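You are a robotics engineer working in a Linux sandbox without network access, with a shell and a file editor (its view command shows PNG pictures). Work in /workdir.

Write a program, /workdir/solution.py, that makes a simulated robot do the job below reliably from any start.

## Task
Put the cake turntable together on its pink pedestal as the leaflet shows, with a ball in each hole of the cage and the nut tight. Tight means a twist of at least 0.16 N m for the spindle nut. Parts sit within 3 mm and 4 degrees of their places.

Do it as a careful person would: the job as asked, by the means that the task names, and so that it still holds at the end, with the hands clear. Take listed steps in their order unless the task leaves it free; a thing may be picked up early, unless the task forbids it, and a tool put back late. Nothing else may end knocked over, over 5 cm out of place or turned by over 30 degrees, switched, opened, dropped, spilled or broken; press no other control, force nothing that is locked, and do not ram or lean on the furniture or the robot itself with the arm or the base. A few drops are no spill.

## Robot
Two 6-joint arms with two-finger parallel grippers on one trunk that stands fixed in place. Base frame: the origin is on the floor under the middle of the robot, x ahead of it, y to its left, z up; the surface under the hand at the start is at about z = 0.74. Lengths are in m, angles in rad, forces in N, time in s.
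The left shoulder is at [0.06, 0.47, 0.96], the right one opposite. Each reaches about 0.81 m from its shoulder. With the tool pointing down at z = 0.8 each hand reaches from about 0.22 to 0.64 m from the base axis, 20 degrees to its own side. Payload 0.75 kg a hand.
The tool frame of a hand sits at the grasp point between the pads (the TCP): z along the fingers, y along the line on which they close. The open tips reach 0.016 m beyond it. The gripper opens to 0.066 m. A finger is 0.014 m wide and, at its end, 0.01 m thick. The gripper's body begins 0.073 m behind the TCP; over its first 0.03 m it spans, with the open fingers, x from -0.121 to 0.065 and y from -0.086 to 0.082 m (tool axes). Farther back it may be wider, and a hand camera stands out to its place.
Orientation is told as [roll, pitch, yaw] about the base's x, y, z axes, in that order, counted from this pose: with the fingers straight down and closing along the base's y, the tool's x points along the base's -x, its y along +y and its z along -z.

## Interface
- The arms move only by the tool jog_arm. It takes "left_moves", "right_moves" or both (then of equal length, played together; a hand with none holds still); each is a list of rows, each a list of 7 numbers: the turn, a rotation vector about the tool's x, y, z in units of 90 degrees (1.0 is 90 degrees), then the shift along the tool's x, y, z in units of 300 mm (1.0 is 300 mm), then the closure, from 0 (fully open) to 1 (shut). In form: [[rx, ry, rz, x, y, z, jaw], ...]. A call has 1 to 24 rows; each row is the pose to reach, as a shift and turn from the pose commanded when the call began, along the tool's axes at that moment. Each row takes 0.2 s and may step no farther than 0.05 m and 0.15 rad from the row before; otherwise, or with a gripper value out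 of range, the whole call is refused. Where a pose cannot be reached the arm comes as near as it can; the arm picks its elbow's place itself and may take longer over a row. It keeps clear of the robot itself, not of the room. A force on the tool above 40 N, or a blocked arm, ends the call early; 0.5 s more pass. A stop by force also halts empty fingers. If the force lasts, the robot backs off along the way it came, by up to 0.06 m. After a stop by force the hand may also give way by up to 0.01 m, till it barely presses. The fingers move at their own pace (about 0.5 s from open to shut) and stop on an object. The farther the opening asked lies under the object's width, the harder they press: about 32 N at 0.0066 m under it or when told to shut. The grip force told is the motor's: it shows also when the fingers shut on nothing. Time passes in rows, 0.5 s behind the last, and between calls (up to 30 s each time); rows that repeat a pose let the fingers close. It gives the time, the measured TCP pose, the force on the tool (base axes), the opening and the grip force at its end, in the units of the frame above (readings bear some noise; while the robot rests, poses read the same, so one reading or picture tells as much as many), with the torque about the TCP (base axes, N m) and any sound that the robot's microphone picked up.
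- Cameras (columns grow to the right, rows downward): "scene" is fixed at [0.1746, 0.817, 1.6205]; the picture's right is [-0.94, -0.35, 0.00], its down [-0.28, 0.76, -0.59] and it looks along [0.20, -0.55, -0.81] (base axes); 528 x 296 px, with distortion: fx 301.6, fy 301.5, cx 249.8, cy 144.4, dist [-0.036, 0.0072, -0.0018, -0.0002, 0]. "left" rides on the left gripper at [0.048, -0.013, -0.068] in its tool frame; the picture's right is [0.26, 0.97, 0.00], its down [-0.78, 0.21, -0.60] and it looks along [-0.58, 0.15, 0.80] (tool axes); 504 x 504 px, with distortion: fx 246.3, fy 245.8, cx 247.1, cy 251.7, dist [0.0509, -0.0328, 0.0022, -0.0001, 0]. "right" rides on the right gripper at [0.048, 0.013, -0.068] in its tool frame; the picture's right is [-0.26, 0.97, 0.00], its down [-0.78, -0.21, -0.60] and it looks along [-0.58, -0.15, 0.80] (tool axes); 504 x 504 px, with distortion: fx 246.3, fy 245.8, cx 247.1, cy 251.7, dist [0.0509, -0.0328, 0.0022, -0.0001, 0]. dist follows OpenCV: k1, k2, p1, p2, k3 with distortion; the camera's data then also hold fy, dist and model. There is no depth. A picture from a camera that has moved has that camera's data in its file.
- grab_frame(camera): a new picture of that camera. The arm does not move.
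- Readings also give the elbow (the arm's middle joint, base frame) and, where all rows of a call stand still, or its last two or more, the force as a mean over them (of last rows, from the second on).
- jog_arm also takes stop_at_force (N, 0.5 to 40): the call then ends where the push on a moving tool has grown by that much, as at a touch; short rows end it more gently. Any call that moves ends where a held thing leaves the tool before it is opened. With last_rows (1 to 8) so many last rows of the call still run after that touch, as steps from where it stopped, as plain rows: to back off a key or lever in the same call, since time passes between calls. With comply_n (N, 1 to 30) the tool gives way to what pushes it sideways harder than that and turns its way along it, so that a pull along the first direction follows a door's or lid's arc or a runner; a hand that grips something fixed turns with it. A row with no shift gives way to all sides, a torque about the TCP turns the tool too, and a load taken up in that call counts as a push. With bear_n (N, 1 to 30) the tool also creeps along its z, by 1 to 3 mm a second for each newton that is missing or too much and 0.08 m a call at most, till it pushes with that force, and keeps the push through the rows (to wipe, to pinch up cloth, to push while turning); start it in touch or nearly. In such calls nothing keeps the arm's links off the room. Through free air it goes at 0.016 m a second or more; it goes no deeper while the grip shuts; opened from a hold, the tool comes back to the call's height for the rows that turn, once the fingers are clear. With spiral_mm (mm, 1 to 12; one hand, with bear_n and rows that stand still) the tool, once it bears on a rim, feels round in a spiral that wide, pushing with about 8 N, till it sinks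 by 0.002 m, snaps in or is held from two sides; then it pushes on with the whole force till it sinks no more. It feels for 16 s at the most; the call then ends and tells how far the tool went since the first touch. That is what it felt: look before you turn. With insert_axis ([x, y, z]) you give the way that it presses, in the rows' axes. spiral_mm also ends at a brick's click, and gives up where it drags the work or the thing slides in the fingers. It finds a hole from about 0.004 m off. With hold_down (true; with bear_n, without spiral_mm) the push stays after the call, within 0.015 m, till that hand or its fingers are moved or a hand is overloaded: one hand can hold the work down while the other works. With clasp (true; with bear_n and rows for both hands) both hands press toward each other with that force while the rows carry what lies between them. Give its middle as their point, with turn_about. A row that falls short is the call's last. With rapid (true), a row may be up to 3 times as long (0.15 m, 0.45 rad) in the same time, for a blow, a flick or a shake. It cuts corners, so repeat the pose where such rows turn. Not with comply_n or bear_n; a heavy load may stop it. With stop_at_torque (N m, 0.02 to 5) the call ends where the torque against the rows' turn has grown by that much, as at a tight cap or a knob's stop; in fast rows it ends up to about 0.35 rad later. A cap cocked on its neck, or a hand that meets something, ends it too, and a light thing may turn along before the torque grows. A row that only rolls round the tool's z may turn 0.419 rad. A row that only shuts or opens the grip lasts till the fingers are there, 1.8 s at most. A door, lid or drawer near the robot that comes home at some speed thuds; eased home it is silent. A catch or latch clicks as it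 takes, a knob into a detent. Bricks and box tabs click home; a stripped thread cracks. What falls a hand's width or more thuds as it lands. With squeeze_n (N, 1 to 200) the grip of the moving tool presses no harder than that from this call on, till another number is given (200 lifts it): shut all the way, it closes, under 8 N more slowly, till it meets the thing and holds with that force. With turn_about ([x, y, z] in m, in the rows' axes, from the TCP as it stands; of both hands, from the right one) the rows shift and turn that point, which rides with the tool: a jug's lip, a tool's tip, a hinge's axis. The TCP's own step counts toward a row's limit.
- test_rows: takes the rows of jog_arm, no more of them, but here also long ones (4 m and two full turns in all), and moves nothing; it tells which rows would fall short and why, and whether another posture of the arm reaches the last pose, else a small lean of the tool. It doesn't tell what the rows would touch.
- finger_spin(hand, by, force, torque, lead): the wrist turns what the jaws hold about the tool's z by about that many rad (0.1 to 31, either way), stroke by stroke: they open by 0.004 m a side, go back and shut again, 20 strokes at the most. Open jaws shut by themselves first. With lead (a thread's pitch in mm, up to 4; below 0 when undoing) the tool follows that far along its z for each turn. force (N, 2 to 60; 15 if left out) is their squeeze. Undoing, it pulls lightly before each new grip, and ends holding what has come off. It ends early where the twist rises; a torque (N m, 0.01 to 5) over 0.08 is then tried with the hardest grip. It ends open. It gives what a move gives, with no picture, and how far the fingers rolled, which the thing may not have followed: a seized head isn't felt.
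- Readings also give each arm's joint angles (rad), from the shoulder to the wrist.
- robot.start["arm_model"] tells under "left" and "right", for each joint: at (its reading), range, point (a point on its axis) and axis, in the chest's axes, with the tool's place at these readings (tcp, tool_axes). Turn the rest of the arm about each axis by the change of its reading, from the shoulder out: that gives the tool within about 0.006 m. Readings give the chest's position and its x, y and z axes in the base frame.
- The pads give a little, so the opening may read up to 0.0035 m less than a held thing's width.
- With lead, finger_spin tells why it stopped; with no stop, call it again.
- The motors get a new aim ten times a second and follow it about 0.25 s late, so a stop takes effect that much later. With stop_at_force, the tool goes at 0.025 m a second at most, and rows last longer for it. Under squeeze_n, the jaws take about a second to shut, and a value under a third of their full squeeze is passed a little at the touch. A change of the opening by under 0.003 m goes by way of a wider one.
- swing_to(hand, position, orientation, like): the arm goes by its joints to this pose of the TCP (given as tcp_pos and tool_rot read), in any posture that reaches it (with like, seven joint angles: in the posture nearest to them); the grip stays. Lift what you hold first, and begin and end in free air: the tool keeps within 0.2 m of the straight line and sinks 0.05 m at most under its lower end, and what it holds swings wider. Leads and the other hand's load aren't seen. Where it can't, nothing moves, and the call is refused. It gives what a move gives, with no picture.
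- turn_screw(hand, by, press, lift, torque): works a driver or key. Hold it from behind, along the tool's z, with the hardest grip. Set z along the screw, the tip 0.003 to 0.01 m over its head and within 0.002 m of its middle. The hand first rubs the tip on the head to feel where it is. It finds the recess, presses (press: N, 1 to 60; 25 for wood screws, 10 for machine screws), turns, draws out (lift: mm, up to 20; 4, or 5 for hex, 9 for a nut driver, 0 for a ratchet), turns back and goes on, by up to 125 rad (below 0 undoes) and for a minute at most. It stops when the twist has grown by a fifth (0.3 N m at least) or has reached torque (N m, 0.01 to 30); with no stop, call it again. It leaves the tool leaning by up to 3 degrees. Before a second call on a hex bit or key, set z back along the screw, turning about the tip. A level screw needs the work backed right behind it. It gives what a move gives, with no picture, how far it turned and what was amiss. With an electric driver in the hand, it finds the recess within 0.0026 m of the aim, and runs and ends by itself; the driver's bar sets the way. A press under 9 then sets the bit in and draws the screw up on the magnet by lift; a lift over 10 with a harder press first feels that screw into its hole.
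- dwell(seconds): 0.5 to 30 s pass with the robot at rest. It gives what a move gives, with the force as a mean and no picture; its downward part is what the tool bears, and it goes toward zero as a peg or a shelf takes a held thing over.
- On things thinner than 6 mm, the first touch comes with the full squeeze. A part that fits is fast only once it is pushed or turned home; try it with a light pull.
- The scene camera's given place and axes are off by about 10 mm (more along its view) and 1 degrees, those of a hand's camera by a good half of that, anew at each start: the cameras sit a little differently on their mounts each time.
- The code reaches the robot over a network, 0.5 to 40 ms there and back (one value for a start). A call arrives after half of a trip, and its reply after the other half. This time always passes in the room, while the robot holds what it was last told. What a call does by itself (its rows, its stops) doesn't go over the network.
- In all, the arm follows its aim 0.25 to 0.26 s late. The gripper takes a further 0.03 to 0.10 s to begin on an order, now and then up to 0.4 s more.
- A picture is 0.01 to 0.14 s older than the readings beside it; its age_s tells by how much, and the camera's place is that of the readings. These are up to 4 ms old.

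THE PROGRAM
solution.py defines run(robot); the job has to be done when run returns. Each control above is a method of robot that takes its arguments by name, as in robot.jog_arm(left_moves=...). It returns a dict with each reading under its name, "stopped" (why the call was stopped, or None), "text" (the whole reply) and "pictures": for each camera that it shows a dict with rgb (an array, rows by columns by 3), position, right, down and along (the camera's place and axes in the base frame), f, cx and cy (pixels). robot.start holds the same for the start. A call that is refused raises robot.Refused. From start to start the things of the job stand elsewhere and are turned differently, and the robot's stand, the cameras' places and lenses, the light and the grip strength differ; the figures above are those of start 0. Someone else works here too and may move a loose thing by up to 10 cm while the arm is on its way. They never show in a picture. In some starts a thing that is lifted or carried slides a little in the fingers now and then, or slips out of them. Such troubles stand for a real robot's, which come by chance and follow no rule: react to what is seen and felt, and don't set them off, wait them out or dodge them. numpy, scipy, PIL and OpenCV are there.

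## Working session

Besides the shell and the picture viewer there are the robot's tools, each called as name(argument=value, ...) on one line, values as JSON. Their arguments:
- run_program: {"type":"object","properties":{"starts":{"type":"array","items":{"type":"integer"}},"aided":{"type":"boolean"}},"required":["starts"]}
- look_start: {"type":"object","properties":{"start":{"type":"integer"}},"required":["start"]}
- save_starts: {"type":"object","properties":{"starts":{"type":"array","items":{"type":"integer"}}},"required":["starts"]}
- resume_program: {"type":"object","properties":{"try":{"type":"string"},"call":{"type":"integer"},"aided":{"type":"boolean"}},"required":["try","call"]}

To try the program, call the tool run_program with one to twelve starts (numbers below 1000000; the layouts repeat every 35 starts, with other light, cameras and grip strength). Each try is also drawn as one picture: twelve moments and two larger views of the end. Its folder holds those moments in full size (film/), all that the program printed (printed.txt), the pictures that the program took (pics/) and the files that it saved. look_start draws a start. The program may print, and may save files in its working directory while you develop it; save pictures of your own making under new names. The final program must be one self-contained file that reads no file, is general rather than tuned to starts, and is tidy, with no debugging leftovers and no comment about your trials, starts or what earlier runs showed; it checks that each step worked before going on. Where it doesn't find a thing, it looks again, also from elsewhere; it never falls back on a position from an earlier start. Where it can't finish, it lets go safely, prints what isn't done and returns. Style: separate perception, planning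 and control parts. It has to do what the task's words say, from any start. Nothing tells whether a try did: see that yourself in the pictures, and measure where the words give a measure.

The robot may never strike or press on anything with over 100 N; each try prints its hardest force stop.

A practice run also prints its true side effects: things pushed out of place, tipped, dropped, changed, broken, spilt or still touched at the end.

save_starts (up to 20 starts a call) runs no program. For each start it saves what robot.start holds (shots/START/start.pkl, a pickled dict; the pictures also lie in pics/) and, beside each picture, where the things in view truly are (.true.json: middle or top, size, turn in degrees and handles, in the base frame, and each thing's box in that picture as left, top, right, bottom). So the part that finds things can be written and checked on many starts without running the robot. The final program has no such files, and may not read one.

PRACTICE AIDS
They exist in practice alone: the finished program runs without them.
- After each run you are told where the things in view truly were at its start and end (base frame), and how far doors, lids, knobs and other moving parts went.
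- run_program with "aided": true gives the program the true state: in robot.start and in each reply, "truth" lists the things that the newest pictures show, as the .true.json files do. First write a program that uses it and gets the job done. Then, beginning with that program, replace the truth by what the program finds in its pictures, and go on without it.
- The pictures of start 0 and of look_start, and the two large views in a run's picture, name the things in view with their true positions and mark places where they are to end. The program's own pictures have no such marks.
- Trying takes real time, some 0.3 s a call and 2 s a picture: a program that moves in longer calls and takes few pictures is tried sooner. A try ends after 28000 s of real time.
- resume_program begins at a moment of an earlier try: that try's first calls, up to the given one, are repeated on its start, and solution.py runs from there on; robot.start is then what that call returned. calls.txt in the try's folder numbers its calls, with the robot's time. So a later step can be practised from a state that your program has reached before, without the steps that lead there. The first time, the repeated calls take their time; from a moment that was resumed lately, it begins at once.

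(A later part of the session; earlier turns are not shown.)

```bash
cd /workdir; sed -n 380,730p src/d_control.py
```

```text
        arms = arms or self.arms
        if self.load and (self.load.thing.shape is not shape or self.load.arm not in arms):
            self.put_back()
        offset = spot - self.room.on_axis(0)
        for _ in range(4):
            if self.load:
                return self.load.arm
            thing, spot = self.locate(shape), self.room.on_axis(0) + offset
            if thing.lying and shape is NUT:
                self.tip_over(thing)
                continue
            cost, tool, arm = min(((*best_transfer(arm.chain, thing, spot, self.room.things, leans), arm)
                                   for arm in arms), key=lambda plan: plan[0])
            relay = self.plan_relay(thing, spot, leans) if cost > 0.6 else None
            if relay and relay[0] < cost:
                self.take(relay[1], thing, relay[2])
                self.set_down(relay[3])
            elif np.isfinite(cost):
                if shape is DISC:
                    self.preview(arm, inv(tool) @ thing.place, spot)
                self.take(arm, thing, tool)
            else:
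                self.clear_way(thing)
        if not self.load:
            raise Trouble(f"the {shape.name} has not come to hand")
        return self.load.arm

    def clear_way(self, thing):
        """Moves the turntable or the platter if they keep both hands from a part."""
        def cost_with(things):
            return min(best_transfer(arm.chain, thing, thing.spot, things)[0] for arm in self.arms)

        others, shift = self.room.besides(thing), None
        if np.isfinite(cost_with([other for other in others if not other.fitted])):
            shift = shift_clear(self.left.chain, self.room.things, thing, cost_with)
        if shift is not None:
            self.slide_stack(shift)
        elif any(norm(platter.spot - thing.spot) < 0.15 for platter in self.room.loose(PLATTER)):
            self.set_platter_aside()
        else:
            self.miss(thing, "is out of reach")

    def preview(self, arm, held, spot):
        """Measures the turntable from the very posture in which a wide load will later hide it."""
        _, tool = best_placing(arm.chain, held, spot, GRIPS[DISC], self.room.things)
        if tool is not None:
            self.check_stack(self.view(arm, shifted(tool, 0.06 * UP)))

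    def plan_relay(self, thing, spot, leans):
        """The cost, the arm, its grasp and the spot for first setting a part down within easier reach."""
        others, taker, options = self.room.besides(thing), self.nearest_arm(spot), []
        giver = min(self.arms, key=lambda arm: best_grasp(arm.chain, thing.shape, thing.spot, others)[0])
        for middle in relay_spots(thing, giver.chain, taker.chain, self.room.things):
            first, tool = best_transfer(giver.chain, thing, middle, self.room.things)
            second, _ = best_transfer(taker.chain, Thing(thing.shape, pose(middle)), spot, others, leans)
            options.append((0.5 + 0.3 * first + second, giver, tool, middle))
        return min(options, key=lambda option: option[0], default=None)

    def placing(self, spot, rotation=None):
        """The tool's pose that stands the load on the spot, turned as little as may be from a given one."""
        chain, shape, held = self.load.arm.chain, self.load.thing.shape, self.load.held
        if rotation is None:
            cost, tool = (best_grasp(chain, BALL, spot, self.room.things) if shape is BALL else
                          best_placing(chain, held, spot, GRIPS[shape], self.room.things))
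            if not np.isfinite(cost):
                raise Trouble(f"the {self.load.arm.hand} hand cannot stand the {shape.name} there")
            rotation = tool[:3, :3]
        if shape in (BALL, NUT):
            middle = shape.height / 2 * UP
            return pose(spot + middle - rotation @ apply(held, middle), rotation)
        turned = rotation @ held[:3, :3]
        return pose(spot, rot_z(np.arctan2(turned[1, 0], turned[0, 0]))) @ inv(held)

    def set_down(self, spot):
        arm, tool = self.load.arm, self.placing(spot)
        self.travel(arm, shifted(tool, 0.035 * UP))
        self.check_load()
        tool = self.placing(spot, tool[:3, :3])
        arm.lower(tool, [0.012, 0.004])
        arm.lower(tool, [-0.001], free=False)
        self.leave(spot, False)

    def drop_in(self, index):
        """Lets the held ball go in the mouth of a pocket; the fingertips stay above the cage."""
        arm, room = self.load.arm, self.room
        tool = self.placing(room.pocket(index) + MOUTH * UP)
        picture = self.view_with_load(shifted(tool, 0.04 * UP))
        if not room.inspect_cage(picture, [self.load.blocker()]):
            self.check_stack(picture)
        if room.filled[index]:
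            raise Trouble("the pocket holds a ball already")
        tool = self.placing(room.pocket(index) + MOUTH * UP, tool[:3, :3])
        tool = kept_above(tool, arm.width, room.pocket(index)[2] + CAGE_PLATE + 0.0005)
        room.filled[index] = True
        if not arm.settle(tool, [0.015, 0.005, 0], 0.0025):
            raise Trouble("something is in the pocket already")
        self.leave(room.pocket(index), True)

    def view_with_load(self, tool):
        self.travel(self.load.arm, tool)
        return self.check_load()

    def thread_on(self, rest, entry, rotation=None):
        """Lowers the load over the spindle to its seat; entry is the height at which the fit gets close."""
        arm, room, name = self.load.arm, self.room, self.load.thing.shape.name
        tool = self.placing(room.on_axis(rest), rotation)
        self.check_stack(self.view_with_load(shifted(tool, (THREAD_TOP - rest + 0.03) * UP)))
        tool = self.placing(room.on_axis(rest), tool[:3, :3])
        arm.lower(tool, [THREAD_TOP - rest + 0.012])
        for nudge in (0 * UP, 0 * UP, *0.001 * compass(4), *0.002 * compass(4, 0.8)):
            self.check_stack(self.check_load())
            tool = self.placing(room.on_axis(rest) + nudge, tool[:3, :3])
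            depths = [*np.arange(entry - rest - 0.005, 0.002, -0.006), -0.0015]
            if arm.settle(tool, [THREAD_TOP - rest + 0.005, entry - rest + 0.002], np.array([0.001, 0.001, 0.003])):
                arm.lower(tool, depths, free=False)
                if arm.above(tool) < min(0.01, 0.55 * (entry - rest)):
                    return
            arm.move(shifted(tool, (THREAD_TOP - rest + 0.014) * UP), pace=0.008)
        raise Trouble(f"the {name} does not go on the spindle")

    # ---- the nut

    def catch_thread(self):
        """Gives the held nut its first turn and lets it go; if it is seen off the thread, turns it back instead."""
        arm, room, astray = self.load.arm, self.room, False
        try:
            self.stroke(arm)
            self.check_stack(self.check_load())
            off = self.load.blocker().spot - room.on_axis(NUT_START - PITCH)
            astray = max(norm(off[:2]), off[2]) > 0.0028
        finally:
            if not astray:
                self.leave(room.on_axis(NUT_START - PITCH), True)
        if astray:
            arm.roll(STROKE + 0.1)
            raise Trouble("the nut has not caught the thread")

    def screw_down(self, nut):
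        """Turns the nut stroke by stroke till it stands the twist; False if it turns without end."""
        arm, room, opening, tight = self.left, self.room, GRIPS[NUT].opening, False
        rotation = nut_attitude(arm.chain, nut.spot, -STROKE)
        arm.jaw = 1 - opening / OPEN
        self.check_stack(self.view(arm, shifted(grasp_pose(NUT, nut.spot, rotation), 0.025 * UP)))
        arm.settle(grasp_pose(NUT, nut.spot, rotation), [0.014, 0.006, 0.002], 0.002)
        for _ in range(STROKES):
            self.check_stack(arm.look())
            self.wind_back(arm, grasp_pose(NUT, nut.spot, rotation))
            if not arm.close_on(NUT):
                raise Trouble("the fingers did not close on the nut")
            tight = self.stroke(arm)
            arm.set_opening(opening)
            nut.place[2, 3] = max(room.on_axis(NUT_SEAT)[2], nut.spot[2] - PITCH * STROKE / np.pi)
            if tight:
                break
        self.rise(arm, 0.035)
        return tight

    def lift_off(self, nut):
        """Takes the nut off the spindle, unless a light pull shows that the thread holds it."""
        arm, room, level = self.left, self.room, self.room.on_axis(0)[2]
        tool = grasp_pose(NUT, nut.spot, nut_attitude(arm.chain, nut.spot, 0))
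        self.take(arm, nut, tool, 0.01)
        self.check_stack(self.check_load())
        if room.on_axis(0)[2] > level + 0.004:
            arm.move(tool, pace=0.002)
            room.move_stack(np.r_[room.on_axis(0)[:2], level])
            self.leave(room.on_axis(NUT_SEAT), True)
            raise Trouble("the nut does not get tight")
        self.rise(arm, 0.04)

    def turn_over(self, nut):
        """Passes the nut to the right hand, which takes it by its other face and sets it down."""
        giver, taker = self.left, self.right
        spot = relay_spots(nut, taker.chain, giver.chain, self.room.things)[0]
        self.view_with_load(OFFERING)
        place = NUT.turned_over(self.load.blocker().place)
        taker.jaw = 1 - GRIPS[NUT].opening / OPEN
        self.go(taker, receiving(place, 0.1))
        try:
            for back in (0.05, 0.025, 0.012):
                taker.move(receiving(place, back), pace=0.008)
                taker.learn()
                place = fit_offered(place, taker.look())
            taker.move(receiving(place, 0), pace=0.004)
            if not taker.close_on(NUT):
                raise Trouble("the right hand has missed the nut")
            held = inv(taker.tool) @ place
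            self.load = Load(taker, Thing(NUT, pose(spot)), shifted(held, [0, -held[1, 3], 0]), [], [])
            self.load.way = [shifted(self.placing(spot), rise * UP) for rise in (0.04, 0, 0.04)]
            giver.set_opening(GRIPS[NUT].opening)
        finally:
            for arm in (giver, taker):
                arm.move(arm.tool @ pose([0, 0, -0.06]), pace=0.008)
        self.set_down(spot)

    @staticmethod
    def wind_back(arm, tool):
        """Rolls the open hand back and centres it on the nut; rolling shakes the joints loose, so they follow."""
        for attempt in range(5):
            arm.nudge(np.clip(0.8 * (tool[:3, 3] - arm.tool[:3, 3]), -0.004, 0.004))
            if attempt:
                arm.roll(0)
            arm.roll(STROKE)
            if norm((tool[:3, 3] - arm.tool[:3, 3]) / [0.001, 0.001, 0.0025]) < 1 + 0.2 * attempt:
                break

    @staticmethod
    def stroke(arm):
        """Turns the held nut in steps that shrink as it resists, pressing the pedestal down; True once it is tight."""
        arm.nudge(-0.005 * UP)
        firm = 0
        while arm.goal[5] > 0.01 - STROKE and arm.wind_up < TIGHT and firm < 4:
            arm.roll(max(-STROKE, arm.goal[5] - min(0.27, (TIGHT + 0.05 - arm.wind_up) / 1.2)))
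            firm += arm.wind_up > FIRM
        tight = arm.wind_up >= TIGHT or firm == 4
        arm.roll(arm.joints[5])
        arm.nudge(0.004 * UP)
        return tight

    # ---- the platter

    def plan_pinch(self, to_stand=False):
        """Looks at the loose platter; returns it, and the side, bearing, dip and depth of the best pinch.

        A platter that leans on something, or stands where it cannot be pinched, is pushed clear instead."""
        arm, room, platter = self.left, self.room, self.locate(PLATTER)
        if not room.refit(platter, self.view(arm, viewpoint(arm.chain, platter.spot + 0.039 * UP)), 0.004):
            self.miss(platter)
        others, hub = room.besides(platter), room.on_axis(HUB_TOP)
        gap = SKIRT if to_stand else SKIRT + platter.spot[2] - floor_at(platter.spot, room.things)
        pinch = None if platter.aslant else best_rim_grasp(arm.chain, platter.spot, hub, gap, others)
        if pinch is None:
            if not platter.aslant and platter.spot[2] > TABLE + TRAY_RIM:
                raise Trouble("there is no room to take the platter off its post")
            chain, *tools = best_shove([arm.chain for arm in self.arms], platter, hub, others)
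            self.shove(platter, next(arm for arm in self.arms if arm.chain is chain), *tools)
            raise Trouble("the platter had to be pushed clear")
        return platter, *pinch

    def take_platter(self, platter, bearing, dip, depth):
        """Pinches the rim from the side and lifts the platter."""
        arm, room = self.left, self.room
        others, hub = room.besides(platter), room.on_axis(HUB_TOP)
        back, *_ = rim_way(platter.spot, bearing, dip, depth, others)
        arm.jaw = 0.0
        self.travel(arm, shifted(back, 0.03 * UP))
        arm.lower(back, [0.01, 0])
        found = fit(PLATTER_SIDE, platter.place, [arm.look()], [0.003, 0.003, 0.003, 0.02, 0.02, 1e-4], WIDE)
        if found.share < 0.35:
            self.miss(platter)
        spot = apply(found.place, rot_z(bearing) @ RIM) - rot_z(bearing) @ RIM
        back, tool, *lift = way = rim_way(spot, bearing, dip, depth, others)
        arm.move(tool @ pose([0, 0, -depth - 0.004]), pace=0.006)
        arm.learn()
        arm.move(tool, pace=0.006)
        arm.set_opening(0)
        if arm.width < 0.008:
            arm.set_opening(OPEN)
            arm.move(back, pace=0.008)
            raise Trouble("the fingers did not close on the platter")
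        room.things, self.load = others, Load(arm, platter, hanging(depth), way, [])
        arm.move(*lift, pace=0.006)
        self.check_load()
        arm.move(platter_hold(self.load.held, np.r_[spot[:2], hub[2]], -0.04, bearing, others), pace=0.012)

    def set_platter_aside(self):
        """Stands the platter somewhere else, and returns the spot that it has covered."""
        arm, (platter, side, bearing, dip, depth) = self.left, self.plan_pinch(to_stand=True)
        spot, way = parking(arm.chain, platter.spot, side, dip, depth, self.room.besides(platter))
        self.take_platter(platter, bearing, dip, depth)
        self.travel(arm, way[-1])
        self.load = Load(arm, Thing(PLATTER, pose(spot)), self.load.held, way, [])
        self.put_back()
        return platter.spot

    def engage_platter(self, bearing, short):
        """Lowers the socket over the hub, aimed short by so much; False if it stays up on the hub's edge."""
        arm, room, tolerance = self.left, self.room, np.array([0.0015, 0.0015, 0.004])

        def hold(engaged):
            hub = room.on_axis(HUB_TOP) - rot_z(bearing) @ [short, 0, 0]
            return platter_hold(self.load.held, hub, engaged, bearing, room.things)

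        arm.lower(hold(-0.024), [0.006, 0])
        self.check_stack(self.check_load())
        for _ in range(2):
            if not arm.settle(hold(-0.004), [0.012, 0.004, 0], tolerance):
                return False
            self.check_stack(self.check_load())
            if norm((hold(-0.004) - arm.tool)[:2, 3]) < 0.002:
                break
        for engaged in (0.004, 0.01, HUB_TOP - PLATTER_SEAT):
            arm.move(hold(engaged), pace=0.003)
            if arm.above(hold(engaged)) > 0.0075:
                return False
        self.check_load()
        return norm(self.load.blocker().spot - room.on_axis(PLATTER_SEAT)) < 0.012

    def lay_platter(self):
        """Puts the platter's socket over the disc's hub, lets go and draws the hand out sideways.

        A socket that lands short of the hub tips onto it, one that lands beyond tips away from it."""
        arm, room = self.left, self.room
        side = -np.sign(arm.joints[3])
        cost, bearing = best_platter_placing(arm.chain, self.load.held, room.on_axis(HUB_TOP), side, room.things)
        if not np.isfinite(cost):
            raise Trouble("there is no room to lay the platter on")
        for short in (0.0008, 0.003, -0.0012):
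            over = platter_hold(self.load.held, room.on_axis(HUB_TOP), -0.04, bearing, room.things)
            self.check_stack(self.view_with_load(over))
            if self.engage_platter(bearing, short):
                break
            self.rise(arm, 0.03)
            self.check_load()
        else:
            raise Trouble("the platter does not go over the hub")
        level, out = platter_release(self.load.held, room.on_axis(HUB_TOP), bearing)
        arm.move(level, pace=0.004)
        if arm.above(level) > 0.008 or arm.width > 0.017:
            raise Trouble("the platter is not down on the disc")
        self.let_go(pose(room.on_axis(PLATTER_SEAT)), 0.038, True)
        arm.move(out, pace=0.008)
        self.rise(arm, 0.06)

    # ---- after a trouble

    def recover(self, regrasp=False):
        """Gets both hands into free air, and notes a part that has left the fingers."""
        load = self.load
        if load and load.arm.width < 0.006:
            self.last_seen[load.thing.shape], self.load = load.blocker().spot, None
        for arm in self.arms:
            if arm.jaw == 1 and not self.load:
                arm.set_opening(GRIPS[NUT].opening)
            if arm.tool[2, 3] < 0.9:
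                self.rise(arm, 0.04)
            if not arm.anchored or abs(arm.joints - arm.goal).max() > 0.035:
                arm.anchor()
        if self.load and (regrasp or PEDESTAL in self.last_seen):
            self.put_back()
        if PEDESTAL in self.last_seen:
            spot = self.last_seen.pop(PEDESTAL)
            self.room.find_stack(self.look_round(spot))
            if norm(self.room.on_axis(0) - spot) > 0.02:
                self.bring_stack_nearer()
```

```bash
cd /workdir; sed -n 1,400p src/b_perception.py
```

```text
# ======================================================================================================
# Perception
# ======================================================================================================

class Shape:
    """A part as the camera sees it: edges and round bodies about an origin in the middle of its foot.

    Bodies are cylinders (radius, bottom, top). A cue names the colour on the inner side of an outline;
    a hint names what must show near the part's middle for a spot to be worth a closer look.
    """

    def __init__(self, name, bodies=(), hint=None):
        self.name, self.bodies, self.hint = name, list(bodies), hint
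        self.edges, self.walls, self.sphere = [], [], 0.0

    def edge(self, points, tangents, faces, cue, crease):
        """Edge points between two faces; they show as an outline, or also as a crease."""
        spread = [np.broadcast_to(np.array(item, float), np.shape(points)) for item in (points, tangents, *faces)]
        self.edges.append((*spread, cue, crease))
        return self

    def rim(self, radius, height, lid=1, cue=None, crease=False, hole=False, at=(0, 0), count=None):
        around = compass(count or int(np.clip(radius * 1500, 20, 96)))
        return self.edge(np.r_[at, height] + radius * around, np.cross(UP, around),
                         (-around if hole else around, lid * UP), cue, crease)

    def drum(self, radius, bottom, top, cue=None, **options):
        if top - bottom > 0.6 * radius and not options:
            self.walls.append((radius, bottom, top, cue))
        return self.rim(radius, top, 1, cue, **options).rim(radius, bottom, -1, cue, **options)

    def bore(self, radius, height, at=(0, 0)):
        return self.rim(radius, height, crease=True, hole=True, at=at)

    def plate(self, radius, bottom, top, cue):
        return self.rim(radius, top, 1, cue, crease=True).rim(radius, bottom, -1, cue)

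    def line(self, start, end, outward, cue=None, count=16):
        points = np.linspace(start, end, count)
        return self.edge(points, unit(points[-1] - points[0]), (outward, outward), cue, None)

    def ball(self, radius):
        self.sphere = radius
        return self

    def add(self, other, lift=0.0):
        """Takes in the edges of another part that stands higher by the lift."""
        self.edges += [(points + lift * UP, *rest) for points, *rest in other.edges]
        self.walls += [(radius, bottom + lift, top + lift, cue) for radius, bottom, top, cue in other.walls]
        return self

    def outline(self, eye, every=1):
        """Yields points, unit steps outward across the sight line, which points show, and the cue."""
        eye = eye[..., None, :]
        for points, tangents, first, second, cue, crease in self.edges:
            points, tangents, first, second = (item[::every] for item in (points, tangents, first, second))
            sight = eye - points
            faces = (sight * first).sum(-1) > 0, (sight * second).sum(-1) > 0
            across = unit(np.cross(tangents, sight))
            across *= np.sign((across * (first + second)).sum(-1, keepdims=True) + 1e-9)
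            shows = faces[0] | faces[1] if crease else faces[0] ^ faces[1]
            yield points + 0 * sight, across, shows | (crease is None), cue
        for radius, bottom, top, cue in self.walls:
            heights = np.linspace(bottom, top, int((top - bottom) / 0.0025) + 2)[1:-1][::every]
            graze = np.arccos(np.minimum(1, radius / (norm(eye[..., :2], axis=-1) + 1e-9)))
            angles = np.arctan2(eye[..., 1], eye[..., 0]) + graze * np.repeat([1, -1], len(heights))
            across = np.stack([np.cos(angles), np.sin(angles), 0 * angles], -1)
            yield radius * across + np.tile(heights, 2)[:, None] * UP, across, graze + 0 * angles > 0.2, cue
        if self.sphere:
            sight, around = eye - self.sphere * UP, compass(32 // every)
            level = unit(np.cross(sight, [0.02, 0.03, 1.0]))
            across = around[:, :1] * level + around[:, 1:2] * np.cross(unit(sight), level)
            reach = self.sphere / np.sqrt(1 - self.sphere ** 2 / (sight ** 2).sum(-1, keepdims=True))
            yield self.sphere * UP + reach * across, across, np.ones(across.shape[:-1], bool), None

    def hides(self, points, eye, shrink=0.0006):
        """Which points lie behind one of the bodies."""
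        sight, hidden = eye - points, np.zeros(points.shape[:-1], bool)
        climb = np.where(abs(sight[..., 2]) < 1e-9, 1e-9, sight[..., 2])
        nearest = -(points[..., :2] * sight[..., :2]).sum(-1) / ((sight[..., :2] ** 2).sum(-1) + 1e-12)
        for radius, bottom, top in self.bodies:
            ends = np.clip([(height - points[..., 2]) / climb for height in (bottom + shrink, top - shrink)], 0, 1)
            passing = points[..., :2] + np.clip(nearest, ends.min(0), ends.max(0))[..., None] * sight[..., :2]
            hidden |= (ends[0] != ends[1]) & (norm(passing, axis=-1) < radius - shrink)
        return hidden

    def turned_over(self, place):
        return place @ pose(self.height * UP, rot_y(np.pi))

    @property
    def radius(self):
        return max((body[0] for body in self.bodies), default=0.15)

    @property
    def height(self):
        return max((body[2] for body in self.bodies), default=0.0)


# Heights above the pedestal's foot.
RACE, DISC_SEAT, PLATTER_SEAT, HUB_TOP, SHOULDER = 0.0543, 0.0733, 0.0786, 0.0943, 0.095
NUT_SEAT, NUT_START, THREAD_TOP = 0.0975, 0.1057, 0.109
PITCH = 0.00125
CAGE_PLATE, POCKETS = 0.008, 0.047 * compass(6)
SKIRT, SOCKET_DEPTH, RIM = 0.025, 0.034, np.array([-0.11, 0.0, 0.032])
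TRAY_FLOOR, TRAY_RIM, TRAY_HALF, POST_SPOT = 0.004, 0.012, np.array([0.17, 0.14]), np.array([0.045, 0.0, 0.004])
LEAFLET_HALF, LEAFLET_TOP = 0.21, np.array([0.193, 0.0, 0.265])
WORK_AREA = np.array([[0.2, -0.55], [0.78, 0.95]])

BASE = Shape("base").rim(0.085, 0.0078, cue="pink", crease=True)
PEDESTAL = Shape("pedestal", [(0.085, 0, 0.0078), (0.0645, 0.047, RACE), (0.005, RACE, THREAD_TOP)])
PEDESTAL.add(BASE).rim(0.06425, RACE, cue="grey", crease=True)
BUSH = Shape("bush", [(0.009, 0, 0.041)], "brass").drum(0.009, 0.0005, 0.0402, "yellow")
CAGE = Shape("cage", [(0.064, 0.003, CAGE_PLATE), (0.0147, 0, 0.018)]).plate(0.064, 0.003, CAGE_PLATE, "green")
CAGE_HOLES = Shape("holes", CAGE.bodies).add(CAGE)
for pocket in POCKETS:
    CAGE_HOLES.bore(0.0101, CAGE_PLATE, pocket[:2])
CAGE.bore(0.0095, 0.018)
BALL = Shape("ball", [(0.0095, 0, 0.019)], "glint").ball(0.0095)
DISC = Shape("disc", [(0.064, 0, 0.0053), (0.02, 0.0053, 0.021)]).drum(0.064, 0, 0.0053, "dark").bore(0.0094, 0.021)
NUT = Shape("nut", [(0.014, 0, 0.0115), (0.0122, 0.0115, 0.013)], "brass").drum(0.0137, 0.001, 0.0114, "yellow")
NUT.bore(0.0042, 0.013)
PLATTER = Shape("platter", [(0.0343, 0, SKIRT), (0.11, SKIRT, 0.039)]).rim(0.11, 0.039, cue="white", crease=True)
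SOCKET = Shape("socket", [(0.0343, 0, SOCKET_DEPTH), (0.11, SOCKET_DEPTH, 0.039)])
SOCKET.rim(0.0343, 0, -1, crease=True).walls.append((0.0343, 0, SKIRT, None))
PLATTER_SIDE = Shape("platter's side", SOCKET.bodies).add(SOCKET)
PLATTER_SIDE.rim(0.11, 0.039, crease=True, count=300).rim(0.11, SKIRT, -1, crease=True, count=240)
HUB = Shape("hub").rim(0.064, 0.0053, crease=True)
HUB.walls.append((0.02, 0.0053, 0.018, None))
POST = Shape("post", [(0.02, 0, 0.06)])


def tray_shape():
    shape = Shape("tray")
    for normal in compass(4):
        middle, along = np.r_[TRAY_HALF, 0] * normal + TRAY_RIM * UP, np.r_[TRAY_HALF - 0.025, 0] * np.cross(UP, normal)
        shape.line(middle - along, middle + along, normal, "grey", 24)
    return shape


def leaflet_shape():
    half = np.array([0, LEAFLET_HALF, 0])
    shape = Shape("leaflet").line(-half, half, -LEAFLET_TOP, "white", 40)
    return shape.line(half, half + LEAFLET_TOP / 2, half, "white").line(-half, LEAFLET_TOP / 2 - half, -half, "white")


TRAY, LEAFLET = tray_shape(), leaflet_shape()

FINGER_TIP, FINGER_FRONT, FINGER_BACK = 0.0152, 0.008, -0.0016


def finger_corners(side, width):
    """A finger's two corners at the tip, and the ways in which its outline runs back from them."""
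    near, far = (np.array([x, side * width / 2, FINGER_TIP]) for x in (FINGER_FRONT, FINGER_BACK))
    return near, far, np.array([0.209, side * 0.414, -1]), np.array([-0.350, side * 0.0953, -1])


def fingers_shape(width):
    shape = Shape("fingers")
    for side in (1, -1):
        near, far, near_way, far_way = finger_corners(side, width)
        back = near + [0, side * 0.0026, 0]
        shape.line(0.85 * near + 0.15 * far, 0.15 * near + 0.85 * far, [0, -side, 1], "dark", 8)
        shape.line(far + 0.003 * far_way, far + 0.05 * far_way, [-1, -side, 0], "dark", 24)
        shape.line(back + 0.003 * near_way, back + 0.036 * near_way, [1, side * 0.3, 1], "dark", 20)
    return shape


@dataclass(eq=False)
class Thing:
    """Something in the room, where it was last seen, and whether it is built into the turntable."""
    shape: Shape
    place: np.ndarray
    fitted: bool = False

    @property
    def spot(self):
        return self.place[:3, 3]

    @property
    def lying(self):
        return self.place[2, 2] < 0.5

    @property
    def aslant(self):
        return self.place[2, 2] < np.cos(0.1)

    def hides(self, points, eye):
        inward = inv(self.place)
        return self.shape.hides(apply(inward, points), apply(inward, eye), -0.0015)

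    def distance(self, points, footprint=False):
        """How far the points are from it, or from the ground that it takes up."""
        x, y, z = np.moveaxis(apply(inv(self.place), points), -1, 0)
        if self.shape is LEAFLET:
            slope = unit(LEAFLET_TOP)
            return np.max([z * slope[0] - x * slope[2], abs(y) - LEAFLET_HALF, z - LEAFLET_TOP[2]], 0)
        if self.shape is TRAY:
            beyond = np.stack([abs(x), abs(y)], -1) - TRAY_HALF
            outside = norm(np.maximum(beyond, 0), axis=-1) + np.minimum(beyond.max(-1), 0)
            rim = np.maximum(abs(outside + 0.004) - 0.004, z - TRAY_RIM)
            return rim if footprint else np.minimum(rim, np.maximum(outside, z - TRAY_FLOOR + 0.004))
        if footprint:
            return np.hypot(x, y) - self.shape.radius
        gaps = [(np.hypot(x, y) - radius, np.maximum(bottom - z, z - top)) for radius, bottom, top in self.shape.bodies]
        return np.min([np.hypot(*np.maximum(gap, 0)) + np.minimum(np.maximum(*gap), 0) for gap in gaps], 0)


def sample(image, pixels):
    flat = np.asarray(pixels, np.float32).reshape(-1, 2)
    rows = np.concatenate([flat, np.zeros((256 - len(flat) % 256, 2), np.float32)]).reshape(-1, 256, 2)
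    values = cv2.remap(image, rows, None, cv2.INTER_LINEAR, borderMode=cv2.BORDER_REPLICATE)
    return values.reshape(-1, *image.shape[2:])[:len(flat)].reshape(pixels.shape[:-1] + image.shape[2:])


class Camera:
    """A hand's camera: its lens, where it truly sits on the hand, and its colour cast."""

    WOOD = np.array([1.0, 0.775, 0.5])

    def __init__(self, shot, chain, joints):
        self.chain = chain
        self.focus, self.centre = np.array([shot["f"], shot["fy"]]), np.array([shot["cx"], shot["cy"]])
        self.distortion = np.array(shot["dist"], float)
        self.told = inv(chain.forward(joints)) @ self.place_of(shot)
        self.mount = self.by_fingers = self.told
        self.gains = np.ones(3, np.float32)

    @staticmethod
    def place_of(shot):
        axes = np.array([shot["right"], shot["down"], shot["along"]]).T
        return pose(shot["position"], Rotation.from_matrix(axes).as_matrix())

    def project(self, points):
        depth = np.maximum(points[..., 2], 1e-4)
        x, y = points[..., 0] / depth, points[..., 1] / depth
        k1, k2, p1, p2, k3 = self.distortion
        square = np.minimum(x * x + y * y, 2.5)
        radial = 1 + square * (k1 + square * (k2 + square * k3))
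        radial, mixed = radial + 2 * np.clip(p1 * y + p2 * x, -0.1, 0.1), square[..., None] * [p2, p1]
        return (np.stack([x * radial, y * radial], -1) + mixed) * self.focus + self.centre

    def balance(self, images):
        """Sets the gains so that the table's wood has the same hue in every light."""
        colours = np.concatenate([image[:220:4, ::4].reshape(-1, 3) for image in images]).astype(float)
        colours = colours[(colours[:, 0] > 50) & (colours[:, 0] < 245)]
        hues = colours / colours[:, :1]
        wood = (hues[:, 2] < 0.72 * hues[:, 1]) & (hues[:, 2] > 0.15) & (hues[:, 1] > 0.5) & (hues[:, 1] < 0.9)
        if wood.sum() > 200:
            self.gains = (self.WOOD / np.median(hues[wood], 0)).astype(np.float32)


class Picture:
    """A picture of a hand's camera, with the arm's posture and what the hand itself covers."""

    def __init__(self, camera, shot, width):
        self.camera, self.raw, self.width = camera, shot["rgb"], width
        self.joints = camera.chain.inverse(camera.place_of(shot) @ inv(camera.told))

    @property
    def tool(self):
        return self.camera.chain.true_pose(self.joints)

    @property
    def place(self):
        return self.tool @ self.camera.mount

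    @functools.lru_cache(24)
    def layer(self, name):
        """The colours, a colour cue, or the pixels in which the room cannot be seen."""
        return np.float32(self.covered() if name == "covered" else self.tint(name))

    def tint(self, name):
        if name == "colour":
            return cv2.GaussianBlur(self.raw.astype(np.float32) * self.camera.gains, (0, 0), 0.7)
        colour = self.layer("colour")
        red, green, blue = cv2.split(colour)
        light = (red + green + blue) / 3 + 8
        if name == "pink":
            return np.clip(((red + blue) / 2 - green) / light * 5, 0, 1)
        if name == "green":
            return np.log(np.maximum(green - np.maximum(red, blue), 0) + 0.1 * light + 3) * 0.7
        if name == "yellow":
            glare = np.clip(np.minimum(np.minimum(red, green / self.camera.gains[1]) - 215, green - blue) / 20, 0, 1)
            return np.maximum(3 * glare, 5 * (np.minimum(green, red * 0.95) - blue) / (green + 6))
        if name == "brass":
            return cv2.dilate(self.layer("yellow"), np.ones((15, 15))) > 2.5
        if name == "glint":
            peaks = cv2.morphologyEx(np.log(light), cv2.MORPH_TOPHAT, np.ones((11, 11)))
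            return cv2.dilate(peaks, np.ones((21, 21))) > 0.12
        if name == "grey":
            return np.clip(1.4 - (red - np.minimum(green, blue)) / light * 3, 0, 1)
        if name == "white":
            return 2 * np.log(blue + 8)
        return -2 * np.log(light)

    def covered(self):
        mask = np.ones(self.raw.shape[:2], np.uint8)
        mask[4:-4, 4:-4] = 0
        for side in (1, -1):
            near, far, near_way, far_way = finger_corners(side, self.width)
            back = near + [0, side * 0.0026, 0]
            chain = [far + length * far_way for length in (0.075, 0.06, 0.04, 0.02, 0)] + [near]
            chain += [back + length * near_way for length in (0, 0.015, 0.03)]
            pixels = self.camera.project(apply(inv(self.camera.mount), np.array(chain)))
            edge = np.sign(pixels[-1, 0] - pixels[5, 0]) * 2000
            rise = min(0, (pixels[-1, 1] - pixels[-2, 1]) / abs(pixels[-1, 0] - pixels[-2, 0]))
            corners = [pixels[-1] + [edge, 2000 * rise], [edge, 2000], [pixels[0, 0], 2000]]
            cv2.fillPoly(mask, [np.int32(np.vstack([pixels, corners]).round())], 1)
        return cv2.dilate(mask, np.ones((7, 7), np.uint8))

    def clear(self, pixels):
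        return sample(self.layer("covered"), pixels) < 0.5

    def trace(self, pixels, normals, cue, reach):
        """How far along each normal the best edge lies, in pixels, and whether there is one."""
        steps = np.arange(-reach - 2, reach + 2.01, 0.5)
        lines = pixels[:, None] + steps[:, None] * normals[:, None]
        colours, steps = sample(self.layer("colour"), lines), steps[4:-4]
        slope = norm(colours[:, 5:-3] - colours[:, 3:-5], axis=2)
        score = slope / np.sqrt(colours[:, 4:-4].mean(2) + 10) * np.exp(-0.7 * (steps / reach) ** 2)
        if cue:
            level = sample(self.layer(cue), lines)
            score *= np.clip(3 * (level[:, :-8] - level[:, 8:]) - 0.15, 0, 1)
        score[:, 1:-1] *= (slope[:, 1:-1] >= slope[:, 2:]) & (slope[:, 1:-1] > slope[:, :-2])
        score[:, [0, -1]] = 0
        rows, best = np.arange(len(pixels)), np.clip(score.argmax(1), 1, len(steps) - 2)
        before, peak, after = (slope[rows, best + step] for step in (-1, 0, 1))
        fine = np.clip(0.25 * (before - after) / np.minimum(before - 2 * peak + after, -1e-6), -0.5, 0.5)
        return steps[best] + fine, score[rows, best] > 0.3


@dataclass
class Fit:
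    """Where a shape was found; the share of its visible outline that lies on edges tells how surely."""
    place: np.ndarray
    count: int
    visible: int
    weight: np.ndarray

    @property
    def share(self):
        return self.count / max(self.visible, 1)


WIDE = (12, 8, 5, 3, 2, 2)  # how many pixels away a fit seeks its edges, round by round


def measure(shape, place, picture, reach, blockers):
    """The outline's misses in pixels, how they change with the shape's pose, and which have an edge."""
    relative = inv(picture.place) @ place
    eye, parts = inv(relative)[:3, 3], [(np.zeros(0), np.zeros((0, 6)), np.zeros(0, bool))]
    for points, across, shows, cue in shape.outline(eye):
        pixels = picture.camera.project(apply(relative, points))
        shows = shows & (bool(shape.sphere) | ~shape.hides(points, eye))
        if shape.name != "fingers":
            shows &= picture.clear(pixels)
        for blocker in blockers:
            shows &= ~blocker.hides(apply(place, points), apply(place, eye))
        if not shows.any():
            continue
        points, across, pixels = points[shows], across[shows], pixels[shows]
        moved = picture.camera.project(apply(relative, points[:, None] + 1e-5 * np.eye(3)))
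        flow = (moved - pixels[:, None]) / 1e-5
        along = np.einsum("ni,nij->nj", np.cross(across, eye - points), flow)
        normals = unit(along[:, ::-1] * [1, -1])
        normals *= np.sign(np.einsum("ni,nij,nj->n", across, flow, normals))[:, None]
        pull = np.einsum("nij,nj->ni", flow, normals)
        misses, found = picture.trace(pixels, normals, cue, reach)
        parts.append((misses, np.c_[pull, np.cross(points, pull)], found))
    return [np.concatenate(column) for column in zip(*parts)]


def fit(shape, guess, pictures, doubt, reaches=(8, 5, 3, 2), blockers=()):
    """Moves the shape from a guess, uncertain by doubt in its own six axes, onto the pictures' edges."""
    place, prior = guess, np.diag(1 / np.square(doubt))
    for reach in reaches:
        misses, slopes, found = map(np.concatenate, zip(*(measure(shape, place, picture, reach, blockers)
                                                          for picture in pictures)))
        drift, step = untwist(inv(guess) @ place), np.zeros(6)
        for scale in reach * np.array([1, 0.5, 0.3, 0.2, 0.2]):
            trust = found / (1 + ((misses - slopes @ step) / scale) ** 2) / max(1, reach / 2) ** 2
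            weight = slopes.T @ (slopes * trust[:, None])
            step = np.linalg.solve(weight + prior, slopes.T @ (trust * misses) - prior @ drift)
        place = place @ twist(step)
    hits = found & (abs(misses - slopes @ step) < 0.8)
    return Fit(place, int(hits.sum()), len(hits), weight)


def outline_likeness(shape, picture, spots, rotation):
    """For each spot: how well the colours on both sides of the outline fit, and how much of it shows."""
    place = picture.place
    eyes, inward = np.float32((place[:3, 3] - spots) @ rotation), np.float32(rotation.T @ place[:3, :3])
    total, seen, whole = np.zeros((3, len(spots)))
    for points, across, shows, cue in shape.outline(eyes, 2):
        sight, offset = points - eyes[:, None], across * (0.002 if shape.radius < 0.03 else 0.007)
        inner, outer = (picture.camera.project((sight + way * offset) @ inward) for way in (-1, 1))
        clear = shows & picture.clear(inner) & picture.clear(outer)
        if cue:
```

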